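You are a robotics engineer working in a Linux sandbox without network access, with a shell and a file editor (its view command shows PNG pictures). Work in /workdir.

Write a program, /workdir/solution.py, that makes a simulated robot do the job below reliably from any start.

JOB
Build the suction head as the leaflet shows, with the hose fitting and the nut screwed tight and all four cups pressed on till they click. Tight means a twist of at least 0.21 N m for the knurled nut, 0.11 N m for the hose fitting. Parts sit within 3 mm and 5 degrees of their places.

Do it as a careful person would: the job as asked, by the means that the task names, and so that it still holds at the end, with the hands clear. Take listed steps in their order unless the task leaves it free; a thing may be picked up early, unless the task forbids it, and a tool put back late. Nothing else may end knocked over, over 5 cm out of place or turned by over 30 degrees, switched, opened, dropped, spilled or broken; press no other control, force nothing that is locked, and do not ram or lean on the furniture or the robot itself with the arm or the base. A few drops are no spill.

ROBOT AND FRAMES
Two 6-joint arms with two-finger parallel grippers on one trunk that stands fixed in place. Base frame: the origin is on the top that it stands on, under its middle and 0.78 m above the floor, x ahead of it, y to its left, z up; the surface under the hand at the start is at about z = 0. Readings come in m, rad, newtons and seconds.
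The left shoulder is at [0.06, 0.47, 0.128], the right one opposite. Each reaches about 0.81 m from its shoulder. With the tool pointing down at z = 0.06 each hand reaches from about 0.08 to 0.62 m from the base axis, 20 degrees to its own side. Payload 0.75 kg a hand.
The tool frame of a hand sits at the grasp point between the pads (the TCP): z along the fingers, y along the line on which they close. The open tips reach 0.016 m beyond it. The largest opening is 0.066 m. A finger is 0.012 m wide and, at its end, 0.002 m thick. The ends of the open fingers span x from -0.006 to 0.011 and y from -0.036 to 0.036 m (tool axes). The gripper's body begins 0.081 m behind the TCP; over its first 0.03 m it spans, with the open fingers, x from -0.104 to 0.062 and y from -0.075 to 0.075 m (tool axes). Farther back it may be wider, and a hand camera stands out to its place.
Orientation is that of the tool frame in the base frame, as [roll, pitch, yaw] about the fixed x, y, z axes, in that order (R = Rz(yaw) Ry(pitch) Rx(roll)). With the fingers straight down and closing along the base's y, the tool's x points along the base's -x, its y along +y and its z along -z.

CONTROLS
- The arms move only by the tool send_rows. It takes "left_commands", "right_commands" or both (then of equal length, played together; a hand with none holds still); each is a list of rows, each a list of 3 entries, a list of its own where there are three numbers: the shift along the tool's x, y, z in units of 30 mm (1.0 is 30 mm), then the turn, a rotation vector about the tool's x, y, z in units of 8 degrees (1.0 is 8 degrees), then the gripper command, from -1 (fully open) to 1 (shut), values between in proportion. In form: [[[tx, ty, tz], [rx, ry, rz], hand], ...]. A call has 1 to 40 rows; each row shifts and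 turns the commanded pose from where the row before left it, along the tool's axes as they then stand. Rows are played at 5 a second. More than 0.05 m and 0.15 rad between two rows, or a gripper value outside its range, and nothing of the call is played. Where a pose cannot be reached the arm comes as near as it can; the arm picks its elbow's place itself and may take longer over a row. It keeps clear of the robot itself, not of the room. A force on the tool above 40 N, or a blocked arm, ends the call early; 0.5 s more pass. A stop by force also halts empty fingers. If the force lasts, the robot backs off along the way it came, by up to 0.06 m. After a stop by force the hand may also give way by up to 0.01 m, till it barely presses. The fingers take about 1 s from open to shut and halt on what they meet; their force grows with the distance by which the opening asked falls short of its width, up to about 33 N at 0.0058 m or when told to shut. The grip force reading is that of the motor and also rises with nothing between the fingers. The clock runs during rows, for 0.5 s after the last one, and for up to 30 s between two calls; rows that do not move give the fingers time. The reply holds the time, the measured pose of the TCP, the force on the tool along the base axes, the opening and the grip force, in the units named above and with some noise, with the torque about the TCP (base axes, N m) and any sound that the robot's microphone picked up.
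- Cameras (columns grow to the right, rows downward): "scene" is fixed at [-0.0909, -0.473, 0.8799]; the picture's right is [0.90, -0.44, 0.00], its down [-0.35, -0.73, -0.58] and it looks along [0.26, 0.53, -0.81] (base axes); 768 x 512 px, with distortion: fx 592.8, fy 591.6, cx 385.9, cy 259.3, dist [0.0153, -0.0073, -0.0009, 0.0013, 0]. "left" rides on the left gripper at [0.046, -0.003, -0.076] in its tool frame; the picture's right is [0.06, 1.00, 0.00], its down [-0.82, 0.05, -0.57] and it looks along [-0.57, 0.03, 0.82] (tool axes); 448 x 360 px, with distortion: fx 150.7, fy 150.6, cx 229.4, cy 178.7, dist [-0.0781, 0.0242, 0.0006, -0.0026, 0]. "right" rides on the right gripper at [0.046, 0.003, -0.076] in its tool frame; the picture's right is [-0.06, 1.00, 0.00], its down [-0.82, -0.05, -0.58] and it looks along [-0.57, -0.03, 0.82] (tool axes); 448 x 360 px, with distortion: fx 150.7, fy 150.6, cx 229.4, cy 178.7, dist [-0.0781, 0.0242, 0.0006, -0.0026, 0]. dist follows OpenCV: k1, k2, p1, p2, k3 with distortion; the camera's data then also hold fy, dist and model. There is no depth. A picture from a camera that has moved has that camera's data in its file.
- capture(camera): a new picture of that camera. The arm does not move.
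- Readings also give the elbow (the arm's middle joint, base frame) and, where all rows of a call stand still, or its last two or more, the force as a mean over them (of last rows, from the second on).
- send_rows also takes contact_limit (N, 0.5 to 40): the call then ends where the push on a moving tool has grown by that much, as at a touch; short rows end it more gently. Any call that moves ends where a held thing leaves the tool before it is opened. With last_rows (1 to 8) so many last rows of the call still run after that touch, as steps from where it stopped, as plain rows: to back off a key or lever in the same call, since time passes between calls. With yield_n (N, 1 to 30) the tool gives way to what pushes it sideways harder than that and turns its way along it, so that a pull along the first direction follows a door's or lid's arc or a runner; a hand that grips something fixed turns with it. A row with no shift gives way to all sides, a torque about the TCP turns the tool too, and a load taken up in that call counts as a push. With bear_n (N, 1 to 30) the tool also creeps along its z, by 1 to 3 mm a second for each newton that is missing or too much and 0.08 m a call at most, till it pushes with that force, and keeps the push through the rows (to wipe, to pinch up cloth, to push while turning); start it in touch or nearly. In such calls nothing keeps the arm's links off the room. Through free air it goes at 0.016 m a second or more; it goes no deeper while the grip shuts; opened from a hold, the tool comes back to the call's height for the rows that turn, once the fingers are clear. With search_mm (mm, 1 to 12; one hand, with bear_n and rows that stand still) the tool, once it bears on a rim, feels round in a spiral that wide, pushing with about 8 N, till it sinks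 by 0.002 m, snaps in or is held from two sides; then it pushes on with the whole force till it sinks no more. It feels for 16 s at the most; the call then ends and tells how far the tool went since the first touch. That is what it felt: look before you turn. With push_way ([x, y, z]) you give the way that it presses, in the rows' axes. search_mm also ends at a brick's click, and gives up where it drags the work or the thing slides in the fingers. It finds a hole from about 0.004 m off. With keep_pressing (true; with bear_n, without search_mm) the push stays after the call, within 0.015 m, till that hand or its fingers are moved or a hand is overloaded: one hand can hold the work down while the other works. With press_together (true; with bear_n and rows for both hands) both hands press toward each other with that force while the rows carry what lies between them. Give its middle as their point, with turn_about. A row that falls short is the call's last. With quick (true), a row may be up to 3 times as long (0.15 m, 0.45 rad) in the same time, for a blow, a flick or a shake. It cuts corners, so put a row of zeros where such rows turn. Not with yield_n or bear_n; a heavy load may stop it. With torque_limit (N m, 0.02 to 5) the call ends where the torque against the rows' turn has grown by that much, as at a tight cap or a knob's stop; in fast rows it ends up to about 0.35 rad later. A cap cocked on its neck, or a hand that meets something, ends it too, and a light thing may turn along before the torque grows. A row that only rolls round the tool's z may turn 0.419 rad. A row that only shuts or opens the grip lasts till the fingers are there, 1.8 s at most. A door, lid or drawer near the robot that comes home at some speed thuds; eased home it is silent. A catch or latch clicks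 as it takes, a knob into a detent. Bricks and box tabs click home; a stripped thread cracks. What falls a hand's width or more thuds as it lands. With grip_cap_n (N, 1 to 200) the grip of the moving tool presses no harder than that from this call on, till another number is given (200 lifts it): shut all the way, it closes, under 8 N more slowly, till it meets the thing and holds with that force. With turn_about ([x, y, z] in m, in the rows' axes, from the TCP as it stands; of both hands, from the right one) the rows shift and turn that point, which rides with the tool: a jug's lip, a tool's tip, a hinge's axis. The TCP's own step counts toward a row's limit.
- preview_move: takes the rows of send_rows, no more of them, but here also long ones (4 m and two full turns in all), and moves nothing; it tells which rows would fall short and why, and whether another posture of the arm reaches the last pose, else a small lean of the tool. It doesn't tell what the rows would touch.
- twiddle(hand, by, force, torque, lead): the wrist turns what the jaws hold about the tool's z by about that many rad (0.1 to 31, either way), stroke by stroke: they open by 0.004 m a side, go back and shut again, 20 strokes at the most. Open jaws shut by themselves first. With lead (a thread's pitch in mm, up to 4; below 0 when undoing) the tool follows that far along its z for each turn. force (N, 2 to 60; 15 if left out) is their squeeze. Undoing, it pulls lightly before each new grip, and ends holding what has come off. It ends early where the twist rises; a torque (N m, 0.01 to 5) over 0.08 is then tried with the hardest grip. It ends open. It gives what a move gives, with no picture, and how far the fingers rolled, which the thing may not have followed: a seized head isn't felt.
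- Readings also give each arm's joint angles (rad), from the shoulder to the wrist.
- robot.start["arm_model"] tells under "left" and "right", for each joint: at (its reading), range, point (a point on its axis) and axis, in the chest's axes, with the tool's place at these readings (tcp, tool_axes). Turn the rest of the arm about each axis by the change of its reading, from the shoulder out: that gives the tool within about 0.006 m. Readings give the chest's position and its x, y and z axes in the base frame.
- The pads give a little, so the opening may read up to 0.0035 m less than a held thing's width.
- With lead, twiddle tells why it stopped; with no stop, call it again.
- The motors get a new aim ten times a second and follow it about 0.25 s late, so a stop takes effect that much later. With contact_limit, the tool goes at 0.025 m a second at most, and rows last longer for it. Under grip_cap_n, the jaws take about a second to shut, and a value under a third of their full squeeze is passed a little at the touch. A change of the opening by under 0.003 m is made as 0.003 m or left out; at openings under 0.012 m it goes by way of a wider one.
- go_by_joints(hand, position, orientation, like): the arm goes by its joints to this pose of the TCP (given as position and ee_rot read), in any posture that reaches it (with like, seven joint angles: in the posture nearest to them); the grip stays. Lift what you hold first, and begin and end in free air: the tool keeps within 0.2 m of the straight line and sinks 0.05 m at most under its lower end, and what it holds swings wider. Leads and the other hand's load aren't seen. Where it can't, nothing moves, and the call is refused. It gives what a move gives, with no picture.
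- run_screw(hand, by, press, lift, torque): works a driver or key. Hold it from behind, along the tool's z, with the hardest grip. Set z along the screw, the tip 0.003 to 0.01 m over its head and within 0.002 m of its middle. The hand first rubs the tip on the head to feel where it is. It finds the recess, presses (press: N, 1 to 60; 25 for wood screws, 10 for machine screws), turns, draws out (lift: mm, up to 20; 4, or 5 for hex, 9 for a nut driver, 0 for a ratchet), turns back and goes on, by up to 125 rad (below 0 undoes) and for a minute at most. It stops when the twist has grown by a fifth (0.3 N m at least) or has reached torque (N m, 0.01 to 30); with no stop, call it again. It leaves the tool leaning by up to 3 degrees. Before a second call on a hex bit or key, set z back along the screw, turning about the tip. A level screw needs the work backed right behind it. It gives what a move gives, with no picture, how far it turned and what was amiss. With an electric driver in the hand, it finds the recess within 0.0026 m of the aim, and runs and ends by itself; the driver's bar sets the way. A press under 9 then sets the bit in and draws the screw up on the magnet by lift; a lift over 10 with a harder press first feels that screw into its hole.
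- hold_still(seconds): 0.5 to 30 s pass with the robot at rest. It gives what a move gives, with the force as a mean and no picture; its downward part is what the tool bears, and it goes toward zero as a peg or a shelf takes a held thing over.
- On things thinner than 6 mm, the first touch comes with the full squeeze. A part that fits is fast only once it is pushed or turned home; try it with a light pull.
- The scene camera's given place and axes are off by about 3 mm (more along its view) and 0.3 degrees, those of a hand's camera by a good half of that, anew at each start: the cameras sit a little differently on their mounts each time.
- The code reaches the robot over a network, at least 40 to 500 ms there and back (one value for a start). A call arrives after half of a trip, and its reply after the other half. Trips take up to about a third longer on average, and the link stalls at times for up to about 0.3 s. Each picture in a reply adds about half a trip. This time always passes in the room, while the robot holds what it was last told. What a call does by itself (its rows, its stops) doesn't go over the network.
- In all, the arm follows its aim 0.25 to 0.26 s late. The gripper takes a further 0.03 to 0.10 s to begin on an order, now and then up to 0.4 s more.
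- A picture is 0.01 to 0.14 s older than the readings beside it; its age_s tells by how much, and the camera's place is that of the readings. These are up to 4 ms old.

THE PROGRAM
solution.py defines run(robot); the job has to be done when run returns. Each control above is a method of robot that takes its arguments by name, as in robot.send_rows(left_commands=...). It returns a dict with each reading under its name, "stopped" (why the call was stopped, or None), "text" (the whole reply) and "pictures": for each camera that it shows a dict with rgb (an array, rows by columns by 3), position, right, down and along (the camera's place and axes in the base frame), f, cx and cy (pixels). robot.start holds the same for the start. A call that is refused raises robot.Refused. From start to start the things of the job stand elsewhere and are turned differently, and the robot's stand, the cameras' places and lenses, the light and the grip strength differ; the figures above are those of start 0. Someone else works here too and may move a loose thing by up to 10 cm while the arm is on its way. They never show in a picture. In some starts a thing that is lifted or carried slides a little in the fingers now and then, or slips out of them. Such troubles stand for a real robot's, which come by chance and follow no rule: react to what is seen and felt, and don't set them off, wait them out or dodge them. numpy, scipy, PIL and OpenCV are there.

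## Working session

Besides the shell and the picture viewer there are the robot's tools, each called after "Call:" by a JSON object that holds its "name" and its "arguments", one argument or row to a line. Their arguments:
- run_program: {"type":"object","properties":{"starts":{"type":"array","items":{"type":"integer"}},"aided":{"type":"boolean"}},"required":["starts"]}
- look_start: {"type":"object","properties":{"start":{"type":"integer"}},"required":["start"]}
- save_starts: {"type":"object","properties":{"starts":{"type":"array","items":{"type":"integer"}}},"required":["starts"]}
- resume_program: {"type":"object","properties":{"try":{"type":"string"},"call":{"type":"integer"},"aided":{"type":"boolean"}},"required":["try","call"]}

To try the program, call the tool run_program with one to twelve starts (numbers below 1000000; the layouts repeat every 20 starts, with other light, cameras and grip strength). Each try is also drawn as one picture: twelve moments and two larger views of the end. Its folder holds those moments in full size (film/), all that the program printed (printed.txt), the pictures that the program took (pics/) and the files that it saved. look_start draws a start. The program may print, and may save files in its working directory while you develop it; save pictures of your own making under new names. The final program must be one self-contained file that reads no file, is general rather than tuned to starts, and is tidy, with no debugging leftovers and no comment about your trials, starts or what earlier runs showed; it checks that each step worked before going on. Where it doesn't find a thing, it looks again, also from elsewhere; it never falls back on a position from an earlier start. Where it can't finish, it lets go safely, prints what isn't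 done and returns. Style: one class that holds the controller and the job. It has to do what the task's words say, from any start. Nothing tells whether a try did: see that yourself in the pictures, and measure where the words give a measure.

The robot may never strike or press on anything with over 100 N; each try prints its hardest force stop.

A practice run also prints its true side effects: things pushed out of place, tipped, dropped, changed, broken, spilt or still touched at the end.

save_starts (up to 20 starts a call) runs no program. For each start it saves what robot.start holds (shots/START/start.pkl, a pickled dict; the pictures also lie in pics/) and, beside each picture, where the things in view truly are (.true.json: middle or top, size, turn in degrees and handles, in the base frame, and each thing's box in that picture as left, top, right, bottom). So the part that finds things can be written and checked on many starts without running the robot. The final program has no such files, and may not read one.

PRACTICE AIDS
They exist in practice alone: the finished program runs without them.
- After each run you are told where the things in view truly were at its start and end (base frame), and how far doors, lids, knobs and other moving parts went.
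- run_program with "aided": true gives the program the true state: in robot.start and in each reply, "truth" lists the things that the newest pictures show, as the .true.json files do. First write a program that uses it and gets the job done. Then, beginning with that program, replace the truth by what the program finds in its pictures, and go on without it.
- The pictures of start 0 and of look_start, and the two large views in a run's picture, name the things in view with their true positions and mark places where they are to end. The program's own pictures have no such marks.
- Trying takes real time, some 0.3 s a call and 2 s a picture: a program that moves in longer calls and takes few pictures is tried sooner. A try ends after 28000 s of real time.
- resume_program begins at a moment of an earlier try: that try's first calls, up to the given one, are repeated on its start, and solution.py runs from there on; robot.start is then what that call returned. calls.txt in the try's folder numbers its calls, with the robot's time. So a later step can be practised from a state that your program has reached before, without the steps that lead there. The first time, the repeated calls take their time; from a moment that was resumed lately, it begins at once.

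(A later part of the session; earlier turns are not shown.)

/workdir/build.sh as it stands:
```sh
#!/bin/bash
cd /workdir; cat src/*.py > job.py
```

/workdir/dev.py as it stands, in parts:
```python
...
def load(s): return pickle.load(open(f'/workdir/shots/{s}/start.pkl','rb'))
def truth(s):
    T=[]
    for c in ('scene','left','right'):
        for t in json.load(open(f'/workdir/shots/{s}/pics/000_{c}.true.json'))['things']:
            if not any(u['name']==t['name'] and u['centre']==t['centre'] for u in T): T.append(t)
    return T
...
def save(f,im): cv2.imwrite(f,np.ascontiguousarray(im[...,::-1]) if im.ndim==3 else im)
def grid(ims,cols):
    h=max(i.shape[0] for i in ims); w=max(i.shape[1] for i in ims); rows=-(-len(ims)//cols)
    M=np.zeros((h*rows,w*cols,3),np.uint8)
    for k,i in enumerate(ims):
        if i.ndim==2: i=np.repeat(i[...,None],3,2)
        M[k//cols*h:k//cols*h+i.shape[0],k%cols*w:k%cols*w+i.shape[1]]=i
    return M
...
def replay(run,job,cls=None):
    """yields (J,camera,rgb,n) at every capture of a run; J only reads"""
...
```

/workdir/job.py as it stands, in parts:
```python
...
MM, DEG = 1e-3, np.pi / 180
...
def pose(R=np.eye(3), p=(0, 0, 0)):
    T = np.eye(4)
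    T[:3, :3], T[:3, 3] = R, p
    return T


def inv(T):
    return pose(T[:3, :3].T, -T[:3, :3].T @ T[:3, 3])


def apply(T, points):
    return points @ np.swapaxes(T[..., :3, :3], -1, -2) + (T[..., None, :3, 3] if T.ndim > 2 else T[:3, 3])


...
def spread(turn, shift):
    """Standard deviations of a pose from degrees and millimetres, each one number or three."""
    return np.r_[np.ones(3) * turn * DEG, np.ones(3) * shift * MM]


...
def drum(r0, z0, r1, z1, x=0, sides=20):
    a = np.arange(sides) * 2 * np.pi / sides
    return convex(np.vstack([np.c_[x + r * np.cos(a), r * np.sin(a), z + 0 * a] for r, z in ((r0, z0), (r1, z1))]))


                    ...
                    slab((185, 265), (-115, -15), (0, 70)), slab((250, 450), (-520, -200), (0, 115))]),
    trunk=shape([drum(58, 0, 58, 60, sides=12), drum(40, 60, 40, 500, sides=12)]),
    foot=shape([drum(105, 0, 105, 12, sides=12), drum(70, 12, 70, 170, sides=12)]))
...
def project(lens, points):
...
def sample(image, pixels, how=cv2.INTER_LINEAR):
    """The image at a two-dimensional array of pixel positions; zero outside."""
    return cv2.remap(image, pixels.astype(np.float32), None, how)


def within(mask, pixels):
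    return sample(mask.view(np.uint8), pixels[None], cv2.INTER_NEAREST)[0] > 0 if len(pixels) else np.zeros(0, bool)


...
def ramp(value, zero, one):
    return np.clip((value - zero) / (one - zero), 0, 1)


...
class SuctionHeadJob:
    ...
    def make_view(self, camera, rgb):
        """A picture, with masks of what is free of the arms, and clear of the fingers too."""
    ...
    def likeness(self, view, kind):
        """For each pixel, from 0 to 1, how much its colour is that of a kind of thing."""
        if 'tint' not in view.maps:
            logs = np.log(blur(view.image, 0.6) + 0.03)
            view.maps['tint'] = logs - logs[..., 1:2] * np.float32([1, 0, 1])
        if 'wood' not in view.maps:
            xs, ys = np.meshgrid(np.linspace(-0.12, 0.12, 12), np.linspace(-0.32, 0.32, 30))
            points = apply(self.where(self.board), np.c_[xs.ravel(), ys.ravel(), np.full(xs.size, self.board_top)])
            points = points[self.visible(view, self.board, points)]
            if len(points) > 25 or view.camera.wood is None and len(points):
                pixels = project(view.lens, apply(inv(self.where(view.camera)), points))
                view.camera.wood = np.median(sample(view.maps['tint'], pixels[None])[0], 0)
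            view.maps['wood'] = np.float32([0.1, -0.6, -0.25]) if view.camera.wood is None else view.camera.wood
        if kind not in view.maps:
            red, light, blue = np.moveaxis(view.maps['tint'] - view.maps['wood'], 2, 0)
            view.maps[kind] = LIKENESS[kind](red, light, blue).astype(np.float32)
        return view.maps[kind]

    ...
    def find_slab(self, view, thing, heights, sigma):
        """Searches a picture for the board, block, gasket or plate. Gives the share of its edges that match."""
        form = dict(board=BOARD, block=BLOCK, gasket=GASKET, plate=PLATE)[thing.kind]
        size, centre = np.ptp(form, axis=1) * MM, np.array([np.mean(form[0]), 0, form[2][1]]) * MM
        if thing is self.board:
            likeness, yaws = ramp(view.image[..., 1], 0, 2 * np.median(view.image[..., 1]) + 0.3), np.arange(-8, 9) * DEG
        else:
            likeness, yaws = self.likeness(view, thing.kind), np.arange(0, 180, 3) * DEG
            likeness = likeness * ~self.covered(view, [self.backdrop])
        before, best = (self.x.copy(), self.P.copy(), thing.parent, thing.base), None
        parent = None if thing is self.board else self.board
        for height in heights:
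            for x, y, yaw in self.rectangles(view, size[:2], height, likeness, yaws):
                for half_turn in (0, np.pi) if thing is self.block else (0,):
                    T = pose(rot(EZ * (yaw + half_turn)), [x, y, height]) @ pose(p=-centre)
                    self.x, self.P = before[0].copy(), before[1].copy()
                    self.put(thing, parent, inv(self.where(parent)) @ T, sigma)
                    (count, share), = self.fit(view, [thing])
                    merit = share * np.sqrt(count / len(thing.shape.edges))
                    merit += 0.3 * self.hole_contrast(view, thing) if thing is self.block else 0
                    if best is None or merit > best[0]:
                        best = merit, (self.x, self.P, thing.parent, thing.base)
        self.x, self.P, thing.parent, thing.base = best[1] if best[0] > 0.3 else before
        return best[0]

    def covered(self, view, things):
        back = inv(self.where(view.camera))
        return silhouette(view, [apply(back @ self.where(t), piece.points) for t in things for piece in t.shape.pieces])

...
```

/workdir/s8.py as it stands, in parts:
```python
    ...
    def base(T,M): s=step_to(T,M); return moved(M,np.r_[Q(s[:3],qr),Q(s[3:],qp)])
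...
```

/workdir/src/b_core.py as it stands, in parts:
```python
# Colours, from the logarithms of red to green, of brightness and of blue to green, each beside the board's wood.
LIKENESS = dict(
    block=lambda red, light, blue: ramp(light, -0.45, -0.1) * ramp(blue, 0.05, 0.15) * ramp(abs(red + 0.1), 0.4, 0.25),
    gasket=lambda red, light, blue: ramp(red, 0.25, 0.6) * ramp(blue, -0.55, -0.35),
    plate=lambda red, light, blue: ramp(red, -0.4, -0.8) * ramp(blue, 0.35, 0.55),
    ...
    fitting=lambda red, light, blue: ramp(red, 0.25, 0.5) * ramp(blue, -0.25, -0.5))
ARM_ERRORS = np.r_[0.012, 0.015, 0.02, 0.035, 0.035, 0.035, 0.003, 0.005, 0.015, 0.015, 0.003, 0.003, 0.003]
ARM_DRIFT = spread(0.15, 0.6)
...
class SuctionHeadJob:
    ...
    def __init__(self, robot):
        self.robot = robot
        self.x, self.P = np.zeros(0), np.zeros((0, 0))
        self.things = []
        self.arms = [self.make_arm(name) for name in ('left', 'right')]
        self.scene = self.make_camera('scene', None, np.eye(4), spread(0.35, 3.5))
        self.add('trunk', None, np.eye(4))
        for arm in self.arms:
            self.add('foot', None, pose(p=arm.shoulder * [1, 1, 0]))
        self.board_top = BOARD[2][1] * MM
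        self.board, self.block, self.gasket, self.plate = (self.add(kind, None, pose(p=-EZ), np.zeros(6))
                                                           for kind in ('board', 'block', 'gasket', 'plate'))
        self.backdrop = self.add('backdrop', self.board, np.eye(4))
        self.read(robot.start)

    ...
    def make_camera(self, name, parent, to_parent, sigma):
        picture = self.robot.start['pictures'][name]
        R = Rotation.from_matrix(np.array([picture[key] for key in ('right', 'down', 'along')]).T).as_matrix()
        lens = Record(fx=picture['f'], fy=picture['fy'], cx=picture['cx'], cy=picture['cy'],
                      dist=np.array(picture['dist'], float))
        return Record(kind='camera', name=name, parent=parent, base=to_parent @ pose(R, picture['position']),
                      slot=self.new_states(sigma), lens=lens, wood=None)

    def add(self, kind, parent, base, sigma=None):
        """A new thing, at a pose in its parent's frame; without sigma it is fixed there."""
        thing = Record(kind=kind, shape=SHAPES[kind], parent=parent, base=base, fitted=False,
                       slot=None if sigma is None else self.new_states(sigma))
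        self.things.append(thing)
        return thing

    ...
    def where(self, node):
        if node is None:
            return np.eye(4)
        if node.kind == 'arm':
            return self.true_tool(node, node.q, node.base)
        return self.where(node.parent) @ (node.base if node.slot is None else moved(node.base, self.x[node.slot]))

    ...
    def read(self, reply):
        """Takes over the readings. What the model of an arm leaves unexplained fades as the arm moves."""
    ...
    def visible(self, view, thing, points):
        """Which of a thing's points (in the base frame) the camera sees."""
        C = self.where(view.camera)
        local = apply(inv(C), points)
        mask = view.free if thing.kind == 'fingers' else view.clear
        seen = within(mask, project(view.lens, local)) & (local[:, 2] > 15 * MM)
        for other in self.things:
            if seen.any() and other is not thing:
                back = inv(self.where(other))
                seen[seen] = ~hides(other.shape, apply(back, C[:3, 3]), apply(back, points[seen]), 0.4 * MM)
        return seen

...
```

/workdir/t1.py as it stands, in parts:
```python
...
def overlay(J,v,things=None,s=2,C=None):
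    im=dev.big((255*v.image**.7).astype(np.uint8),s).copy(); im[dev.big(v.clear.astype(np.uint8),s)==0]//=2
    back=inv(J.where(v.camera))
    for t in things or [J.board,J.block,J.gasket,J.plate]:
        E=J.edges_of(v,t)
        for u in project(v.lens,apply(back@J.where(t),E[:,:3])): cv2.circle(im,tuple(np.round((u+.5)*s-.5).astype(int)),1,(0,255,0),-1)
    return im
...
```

Call:
{"name": "run_program", "arguments": {
  "starts": [21,22,24,25,26,28,29,30,32,33],
  "aided": true
}}

```text
start 21: the program ran to its end; ended at 91 s after 69 calls; force stops 0; side effects: none; picture: runs/014_start21/film.png
truly, at the start (base frame, m): manifold block middle [0.281, -0.002, 0.037], turned -116.0 degrees; fibre gasket middle [0.417, 0.107, 0.016], turned -90.0 degrees; clamp plate middle [0.417, -0.143, 0.018], turned -90.0 degrees; cup stem middle [0.297, 0.295, 0.034], turned -4.0 degrees; cup stem middle [0.351, 0.352, 0.008], turned 163.0 degrees; cup stem middle [0.332, 0.212, 0.034], turned 57.0 degrees; cup stem middle [0.247, 0.32, 0.028], turned 17.0 degrees; bellows cup middle [0.291, -0.257, 0.019], turned 177.0 degrees; bellows cup middle [0.305, -0.323, 0.019], turned 60.0 degrees; bellows cup middle [0.457, -0.31, 0.019], turned 83.0 degrees; bellows cup middle [0.235, -0.371, 0.012], turned -173.0 degrees; knurled nut middle [0.434, 0.248, 0.016], turned 61.0 degrees; hose fitting middle [0.204, -0.195, 0.014], turned -171.0 degrees; suction kit board middle [0.342, -0.018, 0.012], turned -90.0 degrees; suction head leaflet middle [0.575, 0.175, 0.133], turned -90.0 degrees; letter m middle [0.561, -0.088, 0.03], turned -98.0 degrees
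truly, at the end (base frame, m): manifold block middle [0.281, -0.002, 0.037], turned -116.0 degrees; fibre gasket middle [0.417, 0.107, 0.016], turned -90.0 degrees; clamp plate middle [0.417, -0.143, 0.018], turned -90.0 degrees; cup stem middle [0.297, 0.295, 0.034], turned -4.0 degrees; cup stem middle [0.351, 0.352, 0.008], turned 163.0 degrees; cup stem middle [0.332, 0.212, 0.034], turned 57.0 degrees; cup stem middle [0.247, 0.32, 0.028], turned 17.0 degrees; bellows cup middle [0.291, -0.257, 0.019], turned 177.0 degrees; bellows cup middle [0.305, -0.323, 0.019], turned 60.0 degrees; bellows cup middle [0.457, -0.31, 0.019], turned 83.0 degrees; bellows cup middle [0.235, -0.371, 0.012], turned -173.0 degrees; knurled nut middle [0.434, 0.248, 0.016], turned 61.0 degrees; hose fitting middle [0.204, -0.195, 0.014], turned -171.0 degrees; letter a middle [0.64, -0.364, 0.072], turned -11.0 degrees; letter w middle [0.659, -0.434, 0.072], turned -101.0 degrees

start 22: the program ran to its end; ended at 88 s after 69 calls; force stops 0; side effects: none; picture: runs/014_start22/film.png
truly, at the start (base frame, m): manifold block middle [0.232, -0.013, 0.037], turned -90.0 degrees; fibre gasket middle [0.367, 0.157, 0.016], turned -90.0 degrees; clamp plate middle [0.367, -0.093, 0.018], turned -90.0 degrees; cup stem middle [0.329, 0.304, 0.034], turned 152.0 degrees; cup stem middle [0.262, 0.411, 0.008], turned 172.0 degrees; cup stem middle [0.173, 0.234, 0.034], turned 17.0 degrees; cup stem middle [0.122, -0.158, 0.008], turned 95.0 degrees; bellows cup middle [0.294, -0.16, 0.019], turned 156.0 degrees; bellows cup middle [0.307, -0.037, 0.019], turned 58.0 degrees; bellows cup middle [0.272, -0.229, 0.019], turned 38.0 degrees; bellows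 cup middle [0.446, -0.228, 0.012], turned -151.0 degrees; knurled nut middle [0.152, 0.129, 0.013], turned -52.0 degrees; hose fitting middle [0.184, -0.266, 0.017], turned -37.0 degrees; suction kit board middle [0.292, 0.032, 0.012], turned -90.0 degrees; letter a middle [0.59, -0.314, 0.072], turned -11.0 degrees; suction head leaflet middle [0.525, 0.225, 0.133], turned -90.0 degrees
truly, at the end (base frame, m): manifold block middle [0.232, -0.013, 0.037], turned -90.0 degrees; fibre gasket middle [0.367, 0.157, 0.016], turned -90.0 degrees; clamp plate middle [0.367, -0.093, 0.018], turned -90.0 degrees; cup stem middle [0.329, 0.304, 0.034], turned 152.0 degrees; cup stem middle [0.262, 0.411, 0.008], turned 172.0 degrees; cup stem middle [0.173, 0.234, 0.034], turned 17.0 degrees; cup stem middle [0.122, -0.158, 0.008], turned 95.0 degrees; bellows cup middle [0.294, -0.16, 0.019], turned 156.0 degrees; bellows cup middle [0.307, -0.037, 0.019], turned 58.0 degrees; bellows cup middle [0.272, -0.229, 0.019], turned 38.0 degrees; bellows cup middle [0.446, -0.228, 0.012], turned -151.0 degrees; knurled nut middle [0.152, 0.129, 0.013], turned -52.0 degrees; hose fitting middle [0.184, -0.266, 0.017], turned -37.0 degrees; suction head leaflet middle [0.525, 0.225, 0.133], turned -90.0 degrees; letter w middle [0.609, -0.384, 0.072], turned -101.0 degrees; letter a middle [0.59, -0.314, 0.072], turned -11.0 degrees

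start 24: the program ran to its end; ended at 119 s after 69 calls; force stops 0; side effects: none; picture: runs/014_start24/film.png
truly, at the start (base frame, m): manifold block middle [0.232, -0.063, 0.037], turned -90.0 degrees; fibre gasket middle [0.367, 0.107, 0.016], turned -90.0 degrees; clamp plate middle [0.367, -0.143, 0.018], turned -90.0 degrees; cup stem middle [0.205, 0.35, 0.008], turned -5.0 degrees; cup stem middle [0.244, 0.113, 0.034], turned 69.0 degrees; cup stem middle [0.309, 0.038, 0.034], turned 94.0 degrees; cup stem middle [0.122, 0.171, 0.008], turned 46.0 degrees; bellows cup middle [0.358, -0.317, 0.019], turned 175.0 degrees; bellows cup middle [0.216, -0.319, 0.019], turned -179.0 degrees; bellows cup middle [0.288, -0.251, 0.019], turned -122.0 degrees; bellows cup middle [0.304, -0.045, 0.019], turned -6.0 degrees; knurled nut middle [0.165, 0.035, 0.016], turned -160.0 degrees; hose fitting middle [0.39, -0.277, 0.017], turned 97.0 degrees; suction kit board middle [0.292, -0.018, 0.012], turned -90.0 degrees; letter m middle [0.511, -0.088, 0.03], turned -98.0 degrees; suction head leaflet middle [0.525, 0.175, 0.133], turned -90.0 degrees
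truly, at the end (base frame, m): manifold block middle [0.232, -0.063, 0.037], turned -90.0 degrees; fibre gasket middle [0.367, 0.107, 0.016], turned -90.0 degrees; clamp plate middle [0.367, -0.143, 0.018], turned -90.0 degrees; cup stem middle [0.205, 0.35, 0.008], turned -5.0 degrees; cup stem middle [0.244, 0.113, 0.034], turned 69.0 degrees; cup stem middle [0.309, 0.038, 0.034], turned 94.0 degrees; cup stem middle [0.122, 0.171, 0.008], turned 46.0 degrees; bellows cup middle [0.358, -0.317, 0.019], turned 175.0 degrees; bellows cup middle [0.216, -0.319, 0.019], turned -179.0 degrees; bellows cup middle [0.288, -0.251, 0.019], turned -122.0 degrees; bellows cup middle [0.289, -0.09, 0.019], turned -1.0 degrees; knurled nut middle [0.165, 0.035, 0.016], turned -160.0 degrees; hose fitting middle [0.39, -0.277, 0.017], turned 97.0 degrees; letter a middle [0.59, -0.364, 0.072], turned -11.0 degrees; letter w middle [0.609, -0.434, 0.072], turned -101.0 degrees; letter r middle [0.591, -0.304, 0.072], turned -101.0 degrees

start 25: the program ran to its end; ended at 99 s after 69 calls; force stops 0; side effects: none; picture: runs/014_start25/film.png
truly, at the start (base frame, m): manifold block middle [0.217, -0.044, 0.035], turned 19.0 degrees; fibre gasket middle [0.41, 0.044, 0.016], turned -90.0 degrees; clamp plate middle [0.411, -0.206, 0.018], turned -90.0 degrees; cup stem middle [0.224, 0.159, 0.034], turned 96.0 degrees; cup stem middle [0.222, 0.059, 0.034], turned -114.0 degrees; cup stem middle [0.431, 0.18, 0.034], turned -67.0 degrees; cup stem middle [0.357, 0.207, 0.034], turned 146.0 degrees; bellows cup middle [0.354, -0.293, 0.019], turned 135.0 degrees; bellows cup middle [0.3, -0.223, 0.019], turned 150.0 degrees; bellows cup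 middle [0.399, -0.367, 0.019], turned 12.0 degrees; bellows cup middle [0.233, -0.228, 0.019], turned 10.0 degrees; knurled nut middle [0.324, 0.125, 0.016], turned 33.0 degrees; hose fitting middle [0.447, -0.395, 0.017], turned -86.0 degrees; suction head leaflet middle [0.575, 0.125, 0.133], turned -90.0 degrees; suction kit board middle [0.335, -0.082, 0.012], turned -90.0 degrees; letter m middle [0.561, -0.138, 0.03], turned -98.0 degrees
truly, at the end (base frame, m): manifold block middle [0.217, -0.044, 0.035], turned 19.0 degrees; fibre gasket middle [0.41, 0.044, 0.016], turned -90.0 degrees; clamp plate middle [0.411, -0.206, 0.018], turned -90.0 degrees; cup stem middle [0.224, 0.159, 0.034], turned 96.0 degrees; cup stem middle [0.222, 0.059, 0.034], turned -114.0 degrees; cup stem middle [0.431, 0.18, 0.034], turned -67.0 degrees; cup stem middle [0.357, 0.207, 0.034], turned 146.0 degrees; bellows cup middle [0.354, -0.293, 0.019], turned 135.0 degrees; bellows cup middle [0.3, -0.223, 0.019], turned 150.0 degrees; bellows cup middle [0.399, -0.367, 0.019], turned 12.0 degrees; bellows cup middle [0.233, -0.228, 0.019], turned 10.0 degrees; knurled nut middle [0.324, 0.125, 0.016], turned 33.0 degrees; hose fitting middle [0.447, -0.395, 0.017], turned -86.0 degrees; letter a middle [0.64, -0.414, 0.072], turned -11.0 degrees; letter w middle [0.659, -0.484, 0.072], turned -101.0 degrees; letter r middle [0.641, -0.354, 0.072], turned -101.0 degrees

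start 26: the program ran to its end; ended at 99 s after 69 calls; force stops 0; side effects: none; picture: runs/014_start26/film.png
truly, at the start (base frame, m): manifold block middle [0.232, -0.063, 0.037], turned -90.0 degrees; fibre gasket middle [0.367, 0.107, 0.016], turned -90.0 degrees; clamp plate middle [0.367, -0.143, 0.018], turned -90.0 degrees; cup stem middle [0.394, 0.274, 0.034], turned 167.0 degrees; cup stem middle [0.192, 0.322, 0.028], turned 116.0 degrees; cup stem middle [0.27, 0.292, 0.034], turned -62.0 degrees; cup stem middle [0.167, 0.127, 0.034], turned -56.0 degrees; bellows cup middle [0.392, -0.347, 0.019], turned -142.0 degrees; bellows cup middle [0.267, -0.301, 0.019], turned 81.0 degrees; bellows cup middle [0.315, -0.147, 0.019], turned -177.0 degrees; bellows cup middle [0.431, -0.1, 0.013], turned -60.0 degrees; knurled nut middle [0.152, 0.05, 0.013], turned -92.0 degrees; hose fitting middle [0.228, -0.228, 0.017], turned -71.0 degrees; suction head leaflet middle [0.525, 0.175, 0.133], turned -90.0 degrees; suction kit board middle [0.292, -0.018, 0.012], turned -90.0 degrees; letter m middle [0.511, -0.088, 0.03], turned -98.0 degrees
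truly, at the end (base frame, m): manifold block middle [0.232, -0.063, 0.037], turned -90.0 degrees; fibre gasket middle [0.367, 0.107, 0.016], turned -90.0 degrees; clamp plate middle [0.367, -0.143, 0.018], turned -90.0 degrees; cup stem middle [0.394, 0.274, 0.034], turned 167.0 degrees; cup stem middle [0.192, 0.322, 0.028], turned 116.0 degrees; cup stem middle [0.27, 0.292, 0.034], turned -62.0 degrees; cup stem middle [0.167, 0.127, 0.034], turned -56.0 degrees; bellows cup middle [0.392, -0.347, 0.019], turned -142.0 degrees; bellows cup middle [0.267, -0.301, 0.019], turned 81.0 degrees; bellows cup middle [0.315, -0.147, 0.019], turned -177.0 degrees; bellows cup middle [0.431, -0.1, 0.013], turned -60.0 degrees; knurled nut middle [0.152, 0.05, 0.013], turned -92.0 degrees; hose fitting middle [0.228, -0.228, 0.017], turned -71.0 degrees; letter a middle [0.59, -0.364, 0.072], turned -11.0 degrees; letter w middle [0.609, -0.434, 0.072], turned -101.0 degrees; letter r middle [0.591, -0.304, 0.072], turned -101.0 degrees

start 28: the program ran to its end; ended at 114 s after 69 calls; force stops 0; side effects: none; picture: runs/014_start28/film.png
truly, at the start (base frame, m): manifold block middle [0.158, -0.194, 0.035], turned -87.0 degrees; fibre gasket middle [0.367, 0.057, 0.016], turned -90.0 degrees; clamp plate middle [0.367, -0.193, 0.018], turned -90.0 degrees; cup stem middle [0.374, 0.302, 0.008], turned -44.0 degrees; cup stem middle [0.312, -0.091, 0.034], turned -10.0 degrees; cup stem middle [0.384, 0.195, 0.034], turned -9.0 degrees; cup stem middle [0.246, 0.239, 0.034], turned -66.0 degrees; bellows cup middle [0.393, -0.358, 0.019], turned 117.0 degrees; bellows cup middle [0.322, -0.324, 0.019], turned -7.0 degrees; bellows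 cup middle [0.192, -0.002, 0.019], turned 45.0 degrees; bellows cup middle [0.315, -0.386, 0.019], turned 51.0 degrees; knurled nut middle [0.31, 0.147, 0.016], turned 113.0 degrees; hose fitting middle [0.217, -0.41, 0.011], turned -113.0 degrees; suction kit board middle [0.292, -0.068, 0.012], turned -90.0 degrees; letter m middle [0.511, -0.138, 0.03], turned -98.0 degrees; suction head leaflet middle [0.525, 0.125, 0.133], turned -90.0 degrees
truly, at the end (base frame, m): manifold block middle [0.158, -0.194, 0.035], turned -87.0 degrees; fibre gasket middle [0.367, 0.057, 0.016], turned -90.0 degrees; clamp plate middle [0.367, -0.193, 0.018], turned -90.0 degrees; cup stem middle [0.374, 0.302, 0.008], turned -44.0 degrees; cup stem middle [0.312, -0.091, 0.034], turned -10.0 degrees; cup stem middle [0.384, 0.195, 0.034], turned -9.0 degrees; cup stem middle [0.246, 0.239, 0.034], turned -66.0 degrees; bellows cup middle [0.393, -0.358, 0.019], turned 117.0 degrees; bellows cup middle [0.322, -0.324, 0.019], turned -7.0 degrees; bellows cup middle [0.192, -0.002, 0.019], turned 45.0 degrees; bellows cup middle [0.315, -0.386, 0.019], turned 51.0 degrees; knurled nut middle [0.31, 0.147, 0.016], turned 113.0 degrees; hose fitting middle [0.217, -0.41, 0.011], turned -113.0 degrees; letter a middle [0.59, -0.414, 0.072], turned -11.0 degrees; letter w middle [0.609, -0.484, 0.072], turned -101.0 degrees; letter r middle [0.591, -0.354, 0.072], turned -101.0 degrees

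start 29: the program ran to its end; ended at 114 s after 69 calls; force stops 0; side effects: none; picture: runs/014_start29/film.png
truly, at the start (base frame, m): manifold block middle [0.212, -0.016, 0.035], turned 162.0 degrees; fibre gasket middle [0.417, 0.107, 0.016], turned -90.0 degrees; clamp plate middle [0.417, -0.143, 0.018], turned -90.0 degrees; cup stem middle [0.34, 0.135, 0.034], turned 163.0 degrees; cup stem middle [0.171, 0.261, 0.008], turned 46.0 degrees; cup stem middle [0.42, 0.31, 0.034], turned -47.0 degrees; cup stem middle [0.23, -0.145, 0.034], turned 171.0 degrees; bellows cup middle [0.296, -0.165, 0.019], turned -175.0 degrees; bellows cup middle [0.466, -0.334, 0.019], turned 91.0 degrees; bellows cup middle [0.26, -0.326, 0.019], turned 34.0 degrees; bellows cup middle [0.315, -0.239, 0.019], turned -72.0 degrees; knurled nut middle [0.413, 0.242, 0.016], turned -35.0 degrees; hose fitting middle [0.363, -0.149, 0.017], turned 43.0 degrees; suction kit board middle [0.342, -0.018, 0.012], turned -90.0 degrees; letter a middle [0.64, -0.364, 0.072], turned -11.0 degrees; letter r middle [0.641, -0.304, 0.072], turned -101.0 degrees
truly, at the end (base frame, m): manifold block middle [0.212, -0.016, 0.035], turned 162.0 degrees; fibre gasket middle [0.417, 0.107, 0.016], turned -90.0 degrees; clamp plate middle [0.417, -0.143, 0.018], turned -90.0 degrees; cup stem middle [0.34, 0.135, 0.034], turned 163.0 degrees; cup stem middle [0.171, 0.261, 0.008], turned 46.0 degrees; cup stem middle [0.42, 0.31, 0.034], turned -47.0 degrees; cup stem middle [0.23, -0.145, 0.034], turned 171.0 degrees; bellows cup middle [0.296, -0.165, 0.019], turned -175.0 degrees; bellows cup middle [0.466, -0.334, 0.019], turned 91.0 degrees; bellows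 cup middle [0.26, -0.326, 0.019], turned 34.0 degrees; bellows cup middle [0.315, -0.239, 0.019], turned -72.0 degrees; knurled nut middle [0.413, 0.242, 0.016], turned -35.0 degrees; hose fitting middle [0.363, -0.149, 0.017], turned 43.0 degrees; letter a middle [0.64, -0.364, 0.072], turned -11.0 degrees; letter w middle [0.659, -0.434, 0.072], turned -101.0 degrees

start 30: the program ran to its end; ended at 99 s after 69 calls; force stops 0; side effects: none; picture: runs/014_start30/film.png
truly, at the start (base frame, m): manifold block middle [0.232, -0.063, 0.037], turned -90.0 degrees; fibre gasket middle [0.367, 0.107, 0.016], turned -90.0 degrees; clamp plate middle [0.367, -0.143, 0.018], turned -90.0 degrees; cup stem middle [0.124, 0.124, 0.008], turned -95.0 degrees; cup stem middle [0.152, 0.176, 0.028], turned 28.0 degrees; cup stem middle [0.31, -0.046, 0.034], turned 155.0 degrees; cup stem middle [0.262, 0.131, 0.034], turned 144.0 degrees; bellows cup middle [0.146, -0.043, 0.012], turned 113.0 degrees; bellows cup middle [0.17, -0.137, 0.019], turned 36.0 degrees; bellows cup middle [0.302, -0.103, 0.019], turned 50.0 degrees; bellows cup middle [0.212, -0.303, 0.019], turned -132.0 degrees; knurled nut middle [0.321, 0.306, 0.016], turned 104.0 degrees; hose fitting middle [0.364, -0.348, 0.017], turned -74.0 degrees; suction kit board middle [0.292, -0.018, 0.012], turned -90.0 degrees; letter r middle [0.591, -0.304, 0.072], turned -101.0 degrees; letter m middle [0.511, -0.088, 0.03], turned -98.0 degrees
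truly, at the end (base frame, m): manifold block middle [0.232, -0.063, 0.037], turned -90.0 degrees; fibre gasket middle [0.367, 0.107, 0.016], turned -90.0 degrees; clamp plate middle [0.367, -0.143, 0.018], turned -90.0 degrees; cup stem middle [0.124, 0.124, 0.008], turned -95.0 degrees; cup stem middle [0.152, 0.176, 0.028], turned 28.0 degrees; cup stem middle [0.31, -0.046, 0.034], turned 155.0 degrees; cup stem middle [0.262, 0.131, 0.034], turned 144.0 degrees; bellows cup middle [0.146, -0.043, 0.012], turned 113.0 degrees; bellows cup middle [0.17, -0.137, 0.019], turned 36.0 degrees; bellows cup middle [0.302, -0.103, 0.019], turned 50.0 degrees; bellows cup middle [0.212, -0.303, 0.019], turned -132.0 degrees; hose fitting middle [0.364, -0.348, 0.017], turned -74.0 degrees; letter a middle [0.59, -0.364, 0.072], turned -11.0 degrees; letter w middle [0.609, -0.434, 0.072], turned -101.0 degrees; letter r middle [0.591, -0.304, 0.072], turned -101.0 degrees; suction head leaflet middle [0.525, 0.175, 0.133], turned -90.0 degrees

start 32: the program ran to its end; ended at 95 s after 69 calls; force stops 0; side effects: none; picture: runs/014_start32/film.png
truly, at the start (base frame, m): manifold block middle [0.236, -0.173, 0.035], turned -13.0 degrees; fibre gasket middle [0.417, 0.057, 0.016], turned -90.0 degrees; clamp plate middle [0.417, -0.193, 0.018], turned -90.0 degrees; cup stem middle [0.226, 0.103, 0.034], turned -30.0 degrees; cup stem middle [0.362, 0.071, 0.034], turned 30.0 degrees; cup stem middle [0.414, 0.27, 0.028], turned -152.0 degrees; cup stem middle [0.309, 0.074, 0.034], turned -132.0 degrees; bellows cup middle [0.271, -0.294, 0.019], turned -55.0 degrees; bellows cup middle [0.224, -0.363, 0.019], turned -38.0 degrees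; bellows cup middle [0.344, -0.298, 0.019], turned -172.0 degrees; bellows cup middle [0.495, -0.374, 0.013], turned 91.0 degrees; knurled nut middle [0.399, 0.217, 0.016], turned -34.0 degrees; hose fitting middle [0.36, -0.394, 0.017], turned -24.0 degrees; letter a middle [0.64, -0.414, 0.072], turned -11.0 degrees; letter r middle [0.641, -0.354, 0.072], turned -101.0 degrees; letter w middle [0.659, -0.484, 0.072], turned -101.0 degrees
truly, at the end (base frame, m): manifold block middle [0.236, -0.173, 0.035], turned -13.0 degrees; fibre gasket middle [0.417, 0.057, 0.016], turned -90.0 degrees; clamp plate middle [0.417, -0.193, 0.018], turned -90.0 degrees; cup stem middle [0.226, 0.103, 0.034], turned -30.0 degrees; cup stem middle [0.362, 0.071, 0.034], turned 30.0 degrees; cup stem middle [0.414, 0.27, 0.028], turned -152.0 degrees; cup stem middle [0.309, 0.074, 0.034], turned -132.0 degrees; bellows cup middle [0.271, -0.294, 0.019], turned -55.0 degrees; bellows cup middle [0.224, -0.363, 0.019], turned -38.0 degrees; bellows cup middle [0.344, -0.298, 0.019], turned -172.0 degrees; bellows cup middle [0.495, -0.374, 0.013], turned 91.0 degrees; knurled nut middle [0.399, 0.217, 0.016], turned -34.0 degrees; hose fitting middle [0.36, -0.394, 0.017], turned -24.0 degrees; letter a middle [0.64, -0.414, 0.072], turned -11.0 degrees; letter r middle [0.641, -0.354, 0.072], turned -101.0 degrees; letter w middle [0.659, -0.484, 0.072], turned -101.0 degrees

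start 33: the program ran to its end; ended at 96 s after 69 calls; force stops 0; side effects: none; picture: runs/014_start33/film.png
truly, at the start (base frame, m): manifold block middle [0.157, -0.031, 0.035], turned -104.0 degrees; fibre gasket middle [0.367, 0.107, 0.016], turned -90.0 degrees; clamp plate middle [0.367, -0.143, 0.018], turned -90.0 degrees; cup stem middle [0.311, 0.212, 0.034], turned -99.0 degrees; cup stem middle [0.271, -0.004, 0.034], turned 110.0 degrees; cup stem middle [0.369, 0.353, 0.008], turned 164.0 degrees; cup stem middle [0.185, 0.267, 0.034], turned -99.0 degrees; bellows cup middle [0.42, -0.175, 0.019], turned 169.0 degrees; bellows cup middle [0.176, -0.374, 0.012], turned -158.0 degrees; bellows cup middle [0.245, -0.371, 0.012], turned -125.0 degrees; bellows cup middle [0.349, -0.286, 0.019], turned 129.0 degrees; knurled nut middle [0.291, 0.265, 0.016], turned -54.0 degrees; hose fitting middle [0.177, -0.198, 0.017], turned 75.0 degrees; suction kit board middle [0.292, -0.018, 0.012], turned -90.0 degrees; suction head leaflet middle [0.525, 0.175, 0.133], turned -90.0 degrees; letter m middle [0.511, -0.088, 0.03], turned -98.0 degrees
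truly, at the end (base frame, m): manifold block middle [0.157, -0.031, 0.035], turned -104.0 degrees; fibre gasket middle [0.367, 0.107, 0.016], turned -90.0 degrees; clamp plate middle [0.367, -0.143, 0.018], turned -90.0 degrees; cup stem middle [0.311, 0.212, 0.034], turned -99.0 degrees; cup stem middle [0.271, -0.004, 0.034], turned 110.0 degrees; cup stem middle [0.369, 0.353, 0.008], turned 164.0 degrees; cup stem middle [0.185, 0.267, 0.034], turned -99.0 degrees; bellows cup middle [0.42, -0.175, 0.019], turned 169.0 degrees; bellows cup middle [0.176, -0.374, 0.012], turned -158.0 degrees; bellows cup middle [0.245, -0.371, 0.012], turned -125.0 degrees; bellows cup middle [0.349, -0.286, 0.019], turned 129.0 degrees; knurled nut middle [0.291, 0.265, 0.016], turned -54.0 degrees; hose fitting middle [0.177, -0.198, 0.017], turned 75.0 degrees; letter a middle [0.59, -0.364, 0.072], turned -11.0 degrees; letter w middle [0.609, -0.434, 0.072], turned -101.0 degrees; letter r middle [0.591, -0.304, 0.072], turned -101.0 degrees
```

```bash
cd /workdir; cat > t4.py <<'EOF'
from job import *
import job,dev,time,sys,glob,pickle
from t1 import overlay
ims=[]
for run in sorted(glob.glob('runs/014_*')):
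  for J,cam,rgb,n in dev.replay(run,job):
    v=J.make_view(cam,rgb)
    m=[J.find_slab(v,J.board,[.006],spread([.05,.05,1],[6,6,.1])),J.find_slab(v,J.gasket,[.017],spread([.1,.1,2],[6,6,.2])),J.find_slab(v,J.plate,[.022],spread([.1,.1,2],[6,6,.2])),J.find_slab(v,J.block,[.037],spread([3,3,2],[6,6,3]))]
    print(run,np.round(m,2).tolist(),J.scene.wood.round(2).tolist(),J.gasket.base[:2,3]*1000,J.plate.base[:2,3]*1000); ims.append(overlay(J,v,s=1)[80:,250:]); break
dev.save('v/a.png',dev.grid(ims[:9],3))
EOF
python3 t4.py
```

```text
runs/014_start21 [0.8, 0.94, 0.83, 1.07] [0.07000000029802322, -0.5400000214576721, -0.15000000596046448] [ 72.3 126. ] [  71.7 -122.3]
runs/014_start22 [0.86, 0.84, 0.77, 1.26] [0.12999999523162842, -0.550000011920929, -0.23999999463558197] [ 71.7 130.3] [  71.2 -117.7]
runs/014_start24 [0.81, 0.85, 0.82, 1.29] [0.10000000149011612, -0.550000011920929, -0.1899999976158142] [ 70.6 125.7] [  69.8 -122.3]
runs/014_start25 [0.39, 0.5, 0.65, 1.26] [0.03999999910593033, -0.11999999731779099, -0.07000000029802322] [-417.4 -345.6] [-424.  -592.6]
runs/014_start26 [0.65, 0.69, 0.82, 1.29] [0.10999999940395355, -0.5400000214576721, -0.25] [ 72.3 128.6] [  67.7 -119.4]
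runs/014_start28 [0.82, 0.94, 0.85, 0.85] [0.09000000357627869, -0.5199999809265137, -0.20000000298023224] [ 69.9 127.2] [  70.1 -119.5]
runs/014_start29 [0.8, 0.97, 0.83, 0.79] [0.10999999940395355, -0.47999998927116394, -0.20999999344348907] [ 71.9 127.3] [  72.5 -120.3]
runs/014_start30 [0.74, 0.74, 0.88, 1.29] [0.07000000029802322, -0.5299999713897705, -0.20000000298023224] [ 69.4 131.4] [  69.1 -120.5]
runs/014_start32 [0.8, 0.98, 0.79, 0.94] [0.05999999865889549, -0.5, -0.17000000178813934] [ 71.6 128.7] [  69.5 -123.5]
runs/014_start33 [0.83, 0.97, 0.82, 0.87] [0.17000000178813934, -0.5400000214576721, -0.23000000417232513] [ 70.5 129.5] [  69.8 -121.9]
```

View /workdir/v/a.png

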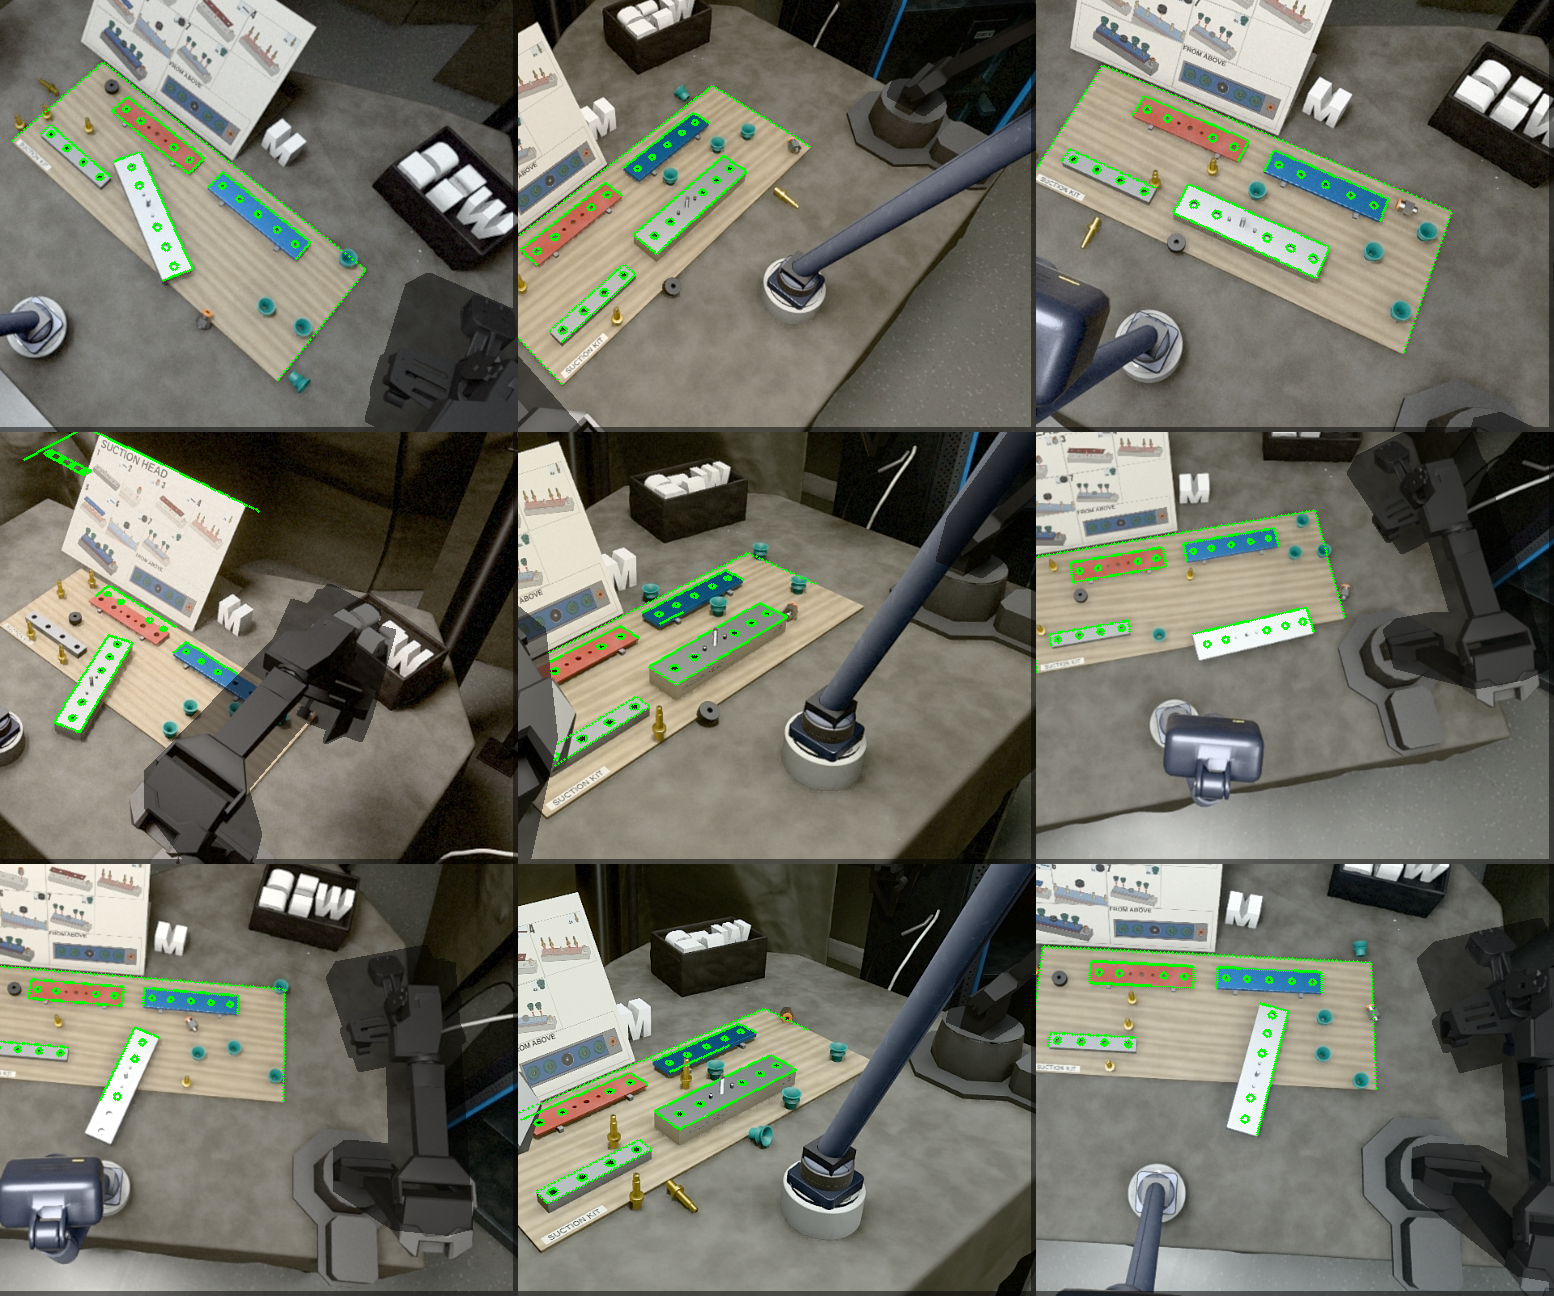

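```bash
cd /workdir; python3 - <<'EOF'
p='src/a_head.py'; s=open(p).read()
s=s.replace("drum(40, 60, 40, 500, sides=12)","drum(24, 60, 24, 420, sides=12)")
open(p,'w').write(s)
p='src/b_core.py'; s=open(p).read()
s=s.replace("LIKENESS = dict(\n","LIKENESS = dict(\n    board=lambda red, light, blue: ramp(light, -0.5, -0.25) * ramp(abs(blue), 0.09, 0.04),\n")
s=s.replace("""        mask = view.free if thing.kind == 'fingers' else view.clear
        seen = within(mask, project(view.lens, local)) & (local[:, 2] > 15 * MM)""","""        seen = within(view.clear, project(view.lens, local)) & (local[:, 2] > 15 * MM)""")
s=s.replace("self.things = []\n","self.things, self.views = [], []\n")
s=s.replace("lens=lens, wood=None)","lens=lens, wood=None, checks=0)")
s=s.replace("base=base, fitted=False,","base=base, lost=False,")
open(p,'w').write(s)
p='src/c_find.py'; s=open(p).read()
old=s[s.index("            view.maps['wood'] = np.float32"):s.index("        if kind not in view.maps:")]
s=s.replace(old,"""            view.maps['wood'] = view.camera.wood
            if view.camera.wood is None:
                view.maps['wood'] = np.median(view.maps['tint'][view.clear], 0) + WOOD_ON_TABLE
""")
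s=s.replace("""        if thing is self.board:
            likeness, yaws = ramp(view.image[..., 1], 0, 2 * np.median(view.image[..., 1]) + 0.3), np.arange(-8, 9) * DEG
        else:
            likeness, yaws = self.likeness(view, thing.kind), np.arange(0, 180, 3) * DEG
            likeness = likeness * ~self.covered(view, [self.backdrop])
""","""        likeness = self.likeness(view, thing.kind) * ~self.covered(view, [self.backdrop])
        yaws = np.arange(-8, 9) * DEG if thing is self.board else np.arange(0, 180, 3) * DEG
""")
open(p,'w').write(s)
EOF
cat > t5.py <<'EOF'
from job import *
import job,dev,time,sys,glob,pickle
for run in sorted(glob.glob('runs/014_*')):
  tr=pickle.load(open(run+'/truth.pkl','rb'))[0]; b=[t for t in tr if t['name']=='fibre gasket'][0]
  for J,cam,rgb,n in dev.replay(run,job):
    J.board.base=pose(p=[b['centre'][0]-.075,b['centre'][1]-.125,0]); v=J.make_view(cam,rgb); J.likeness(v,'cup'); t=v.maps['tint']
    u=project(v.lens,apply(inv(J.where(cam)),np.array([[x,y,0] for x in np.linspace(.1,.6,30) for y in np.linspace(-.45,.45,30)]))); u=u[within(v.clear,u)]
    q=sample(t,u[None])[0]
    print(np.round(v.maps['wood']-np.median(t[v.clear],0),2),np.round(v.maps['wood']-np.median(q,0),2),np.round(np.percentile(q[:,2],[10,25,50,75,90])-v.maps['wood'][2],2),np.round(np.percentile(q[:,1],[10,25,50,75,90])-v.maps['wood'][1],2)); break
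EOF
sed -i 's/^ARM_ERRORS = /WOOD_ON_TABLE = np.float32([0.05, 0.7, -0.1])\nARM_ERRORS = /' src/b_core.py; ./build.sh; python3 t5.py
```

```text
[ 0.06  0.53 -0.1 ] [ 0.06  0.39 -0.1 ] [-0.01  0.01  0.1   0.12  0.17] [-0.67 -0.54 -0.39 -0.    0.24]
[ 0.06  0.62 -0.08] [ 0.06  0.33 -0.07] [-0.03 -0.    0.07  0.13  0.19] [-0.76 -0.58 -0.33  0.04  0.19]
[ 0.07  0.52 -0.1 ] [ 0.06  0.38 -0.09] [-0.02  0.01  0.09  0.13  0.19] [-0.71 -0.57 -0.38  0.05  0.37]
[ 0.05  0.81 -0.07] [ 0.06  0.33 -0.09] [-0.02  0.01  0.09  0.11  0.16] [-0.59 -0.45 -0.33  0.01  0.15]
[ 0.07  0.6  -0.08] [ 0.07  0.32 -0.09] [-0.03  0.    0.09  0.13  0.2 ] [-0.99 -0.54 -0.32  0.05  0.17]
[ 0.07  0.51 -0.1 ] [ 0.06  0.35 -0.08] [-0.01  0.01  0.08  0.13  0.17] [-0.71 -0.57 -0.35  0.05  0.34]
[ 0.07  0.59 -0.09] [ 0.06  0.38 -0.09] [-0.01  0.01  0.09  0.11  0.17] [-0.67 -0.55 -0.38  0.03  0.27]
[ 0.07  0.58 -0.06] [ 0.07  0.27 -0.08] [-0.04 -0.01  0.08  0.13  0.21] [-0.98 -0.48 -0.27  0.07  0.22]
[ 0.08  0.47 -0.11] [ 0.08  0.39 -0.1 ] [-0.01  0.01  0.1   0.12  0.17] [-0.64 -0.53 -0.39  0.    0.2 ]
[ 0.07  0.45 -0.11] [ 0.05  0.31 -0.08] [-0.01  0.    0.08  0.13  0.17] [-0.73 -0.58 -0.31  0.08  0.36]
```

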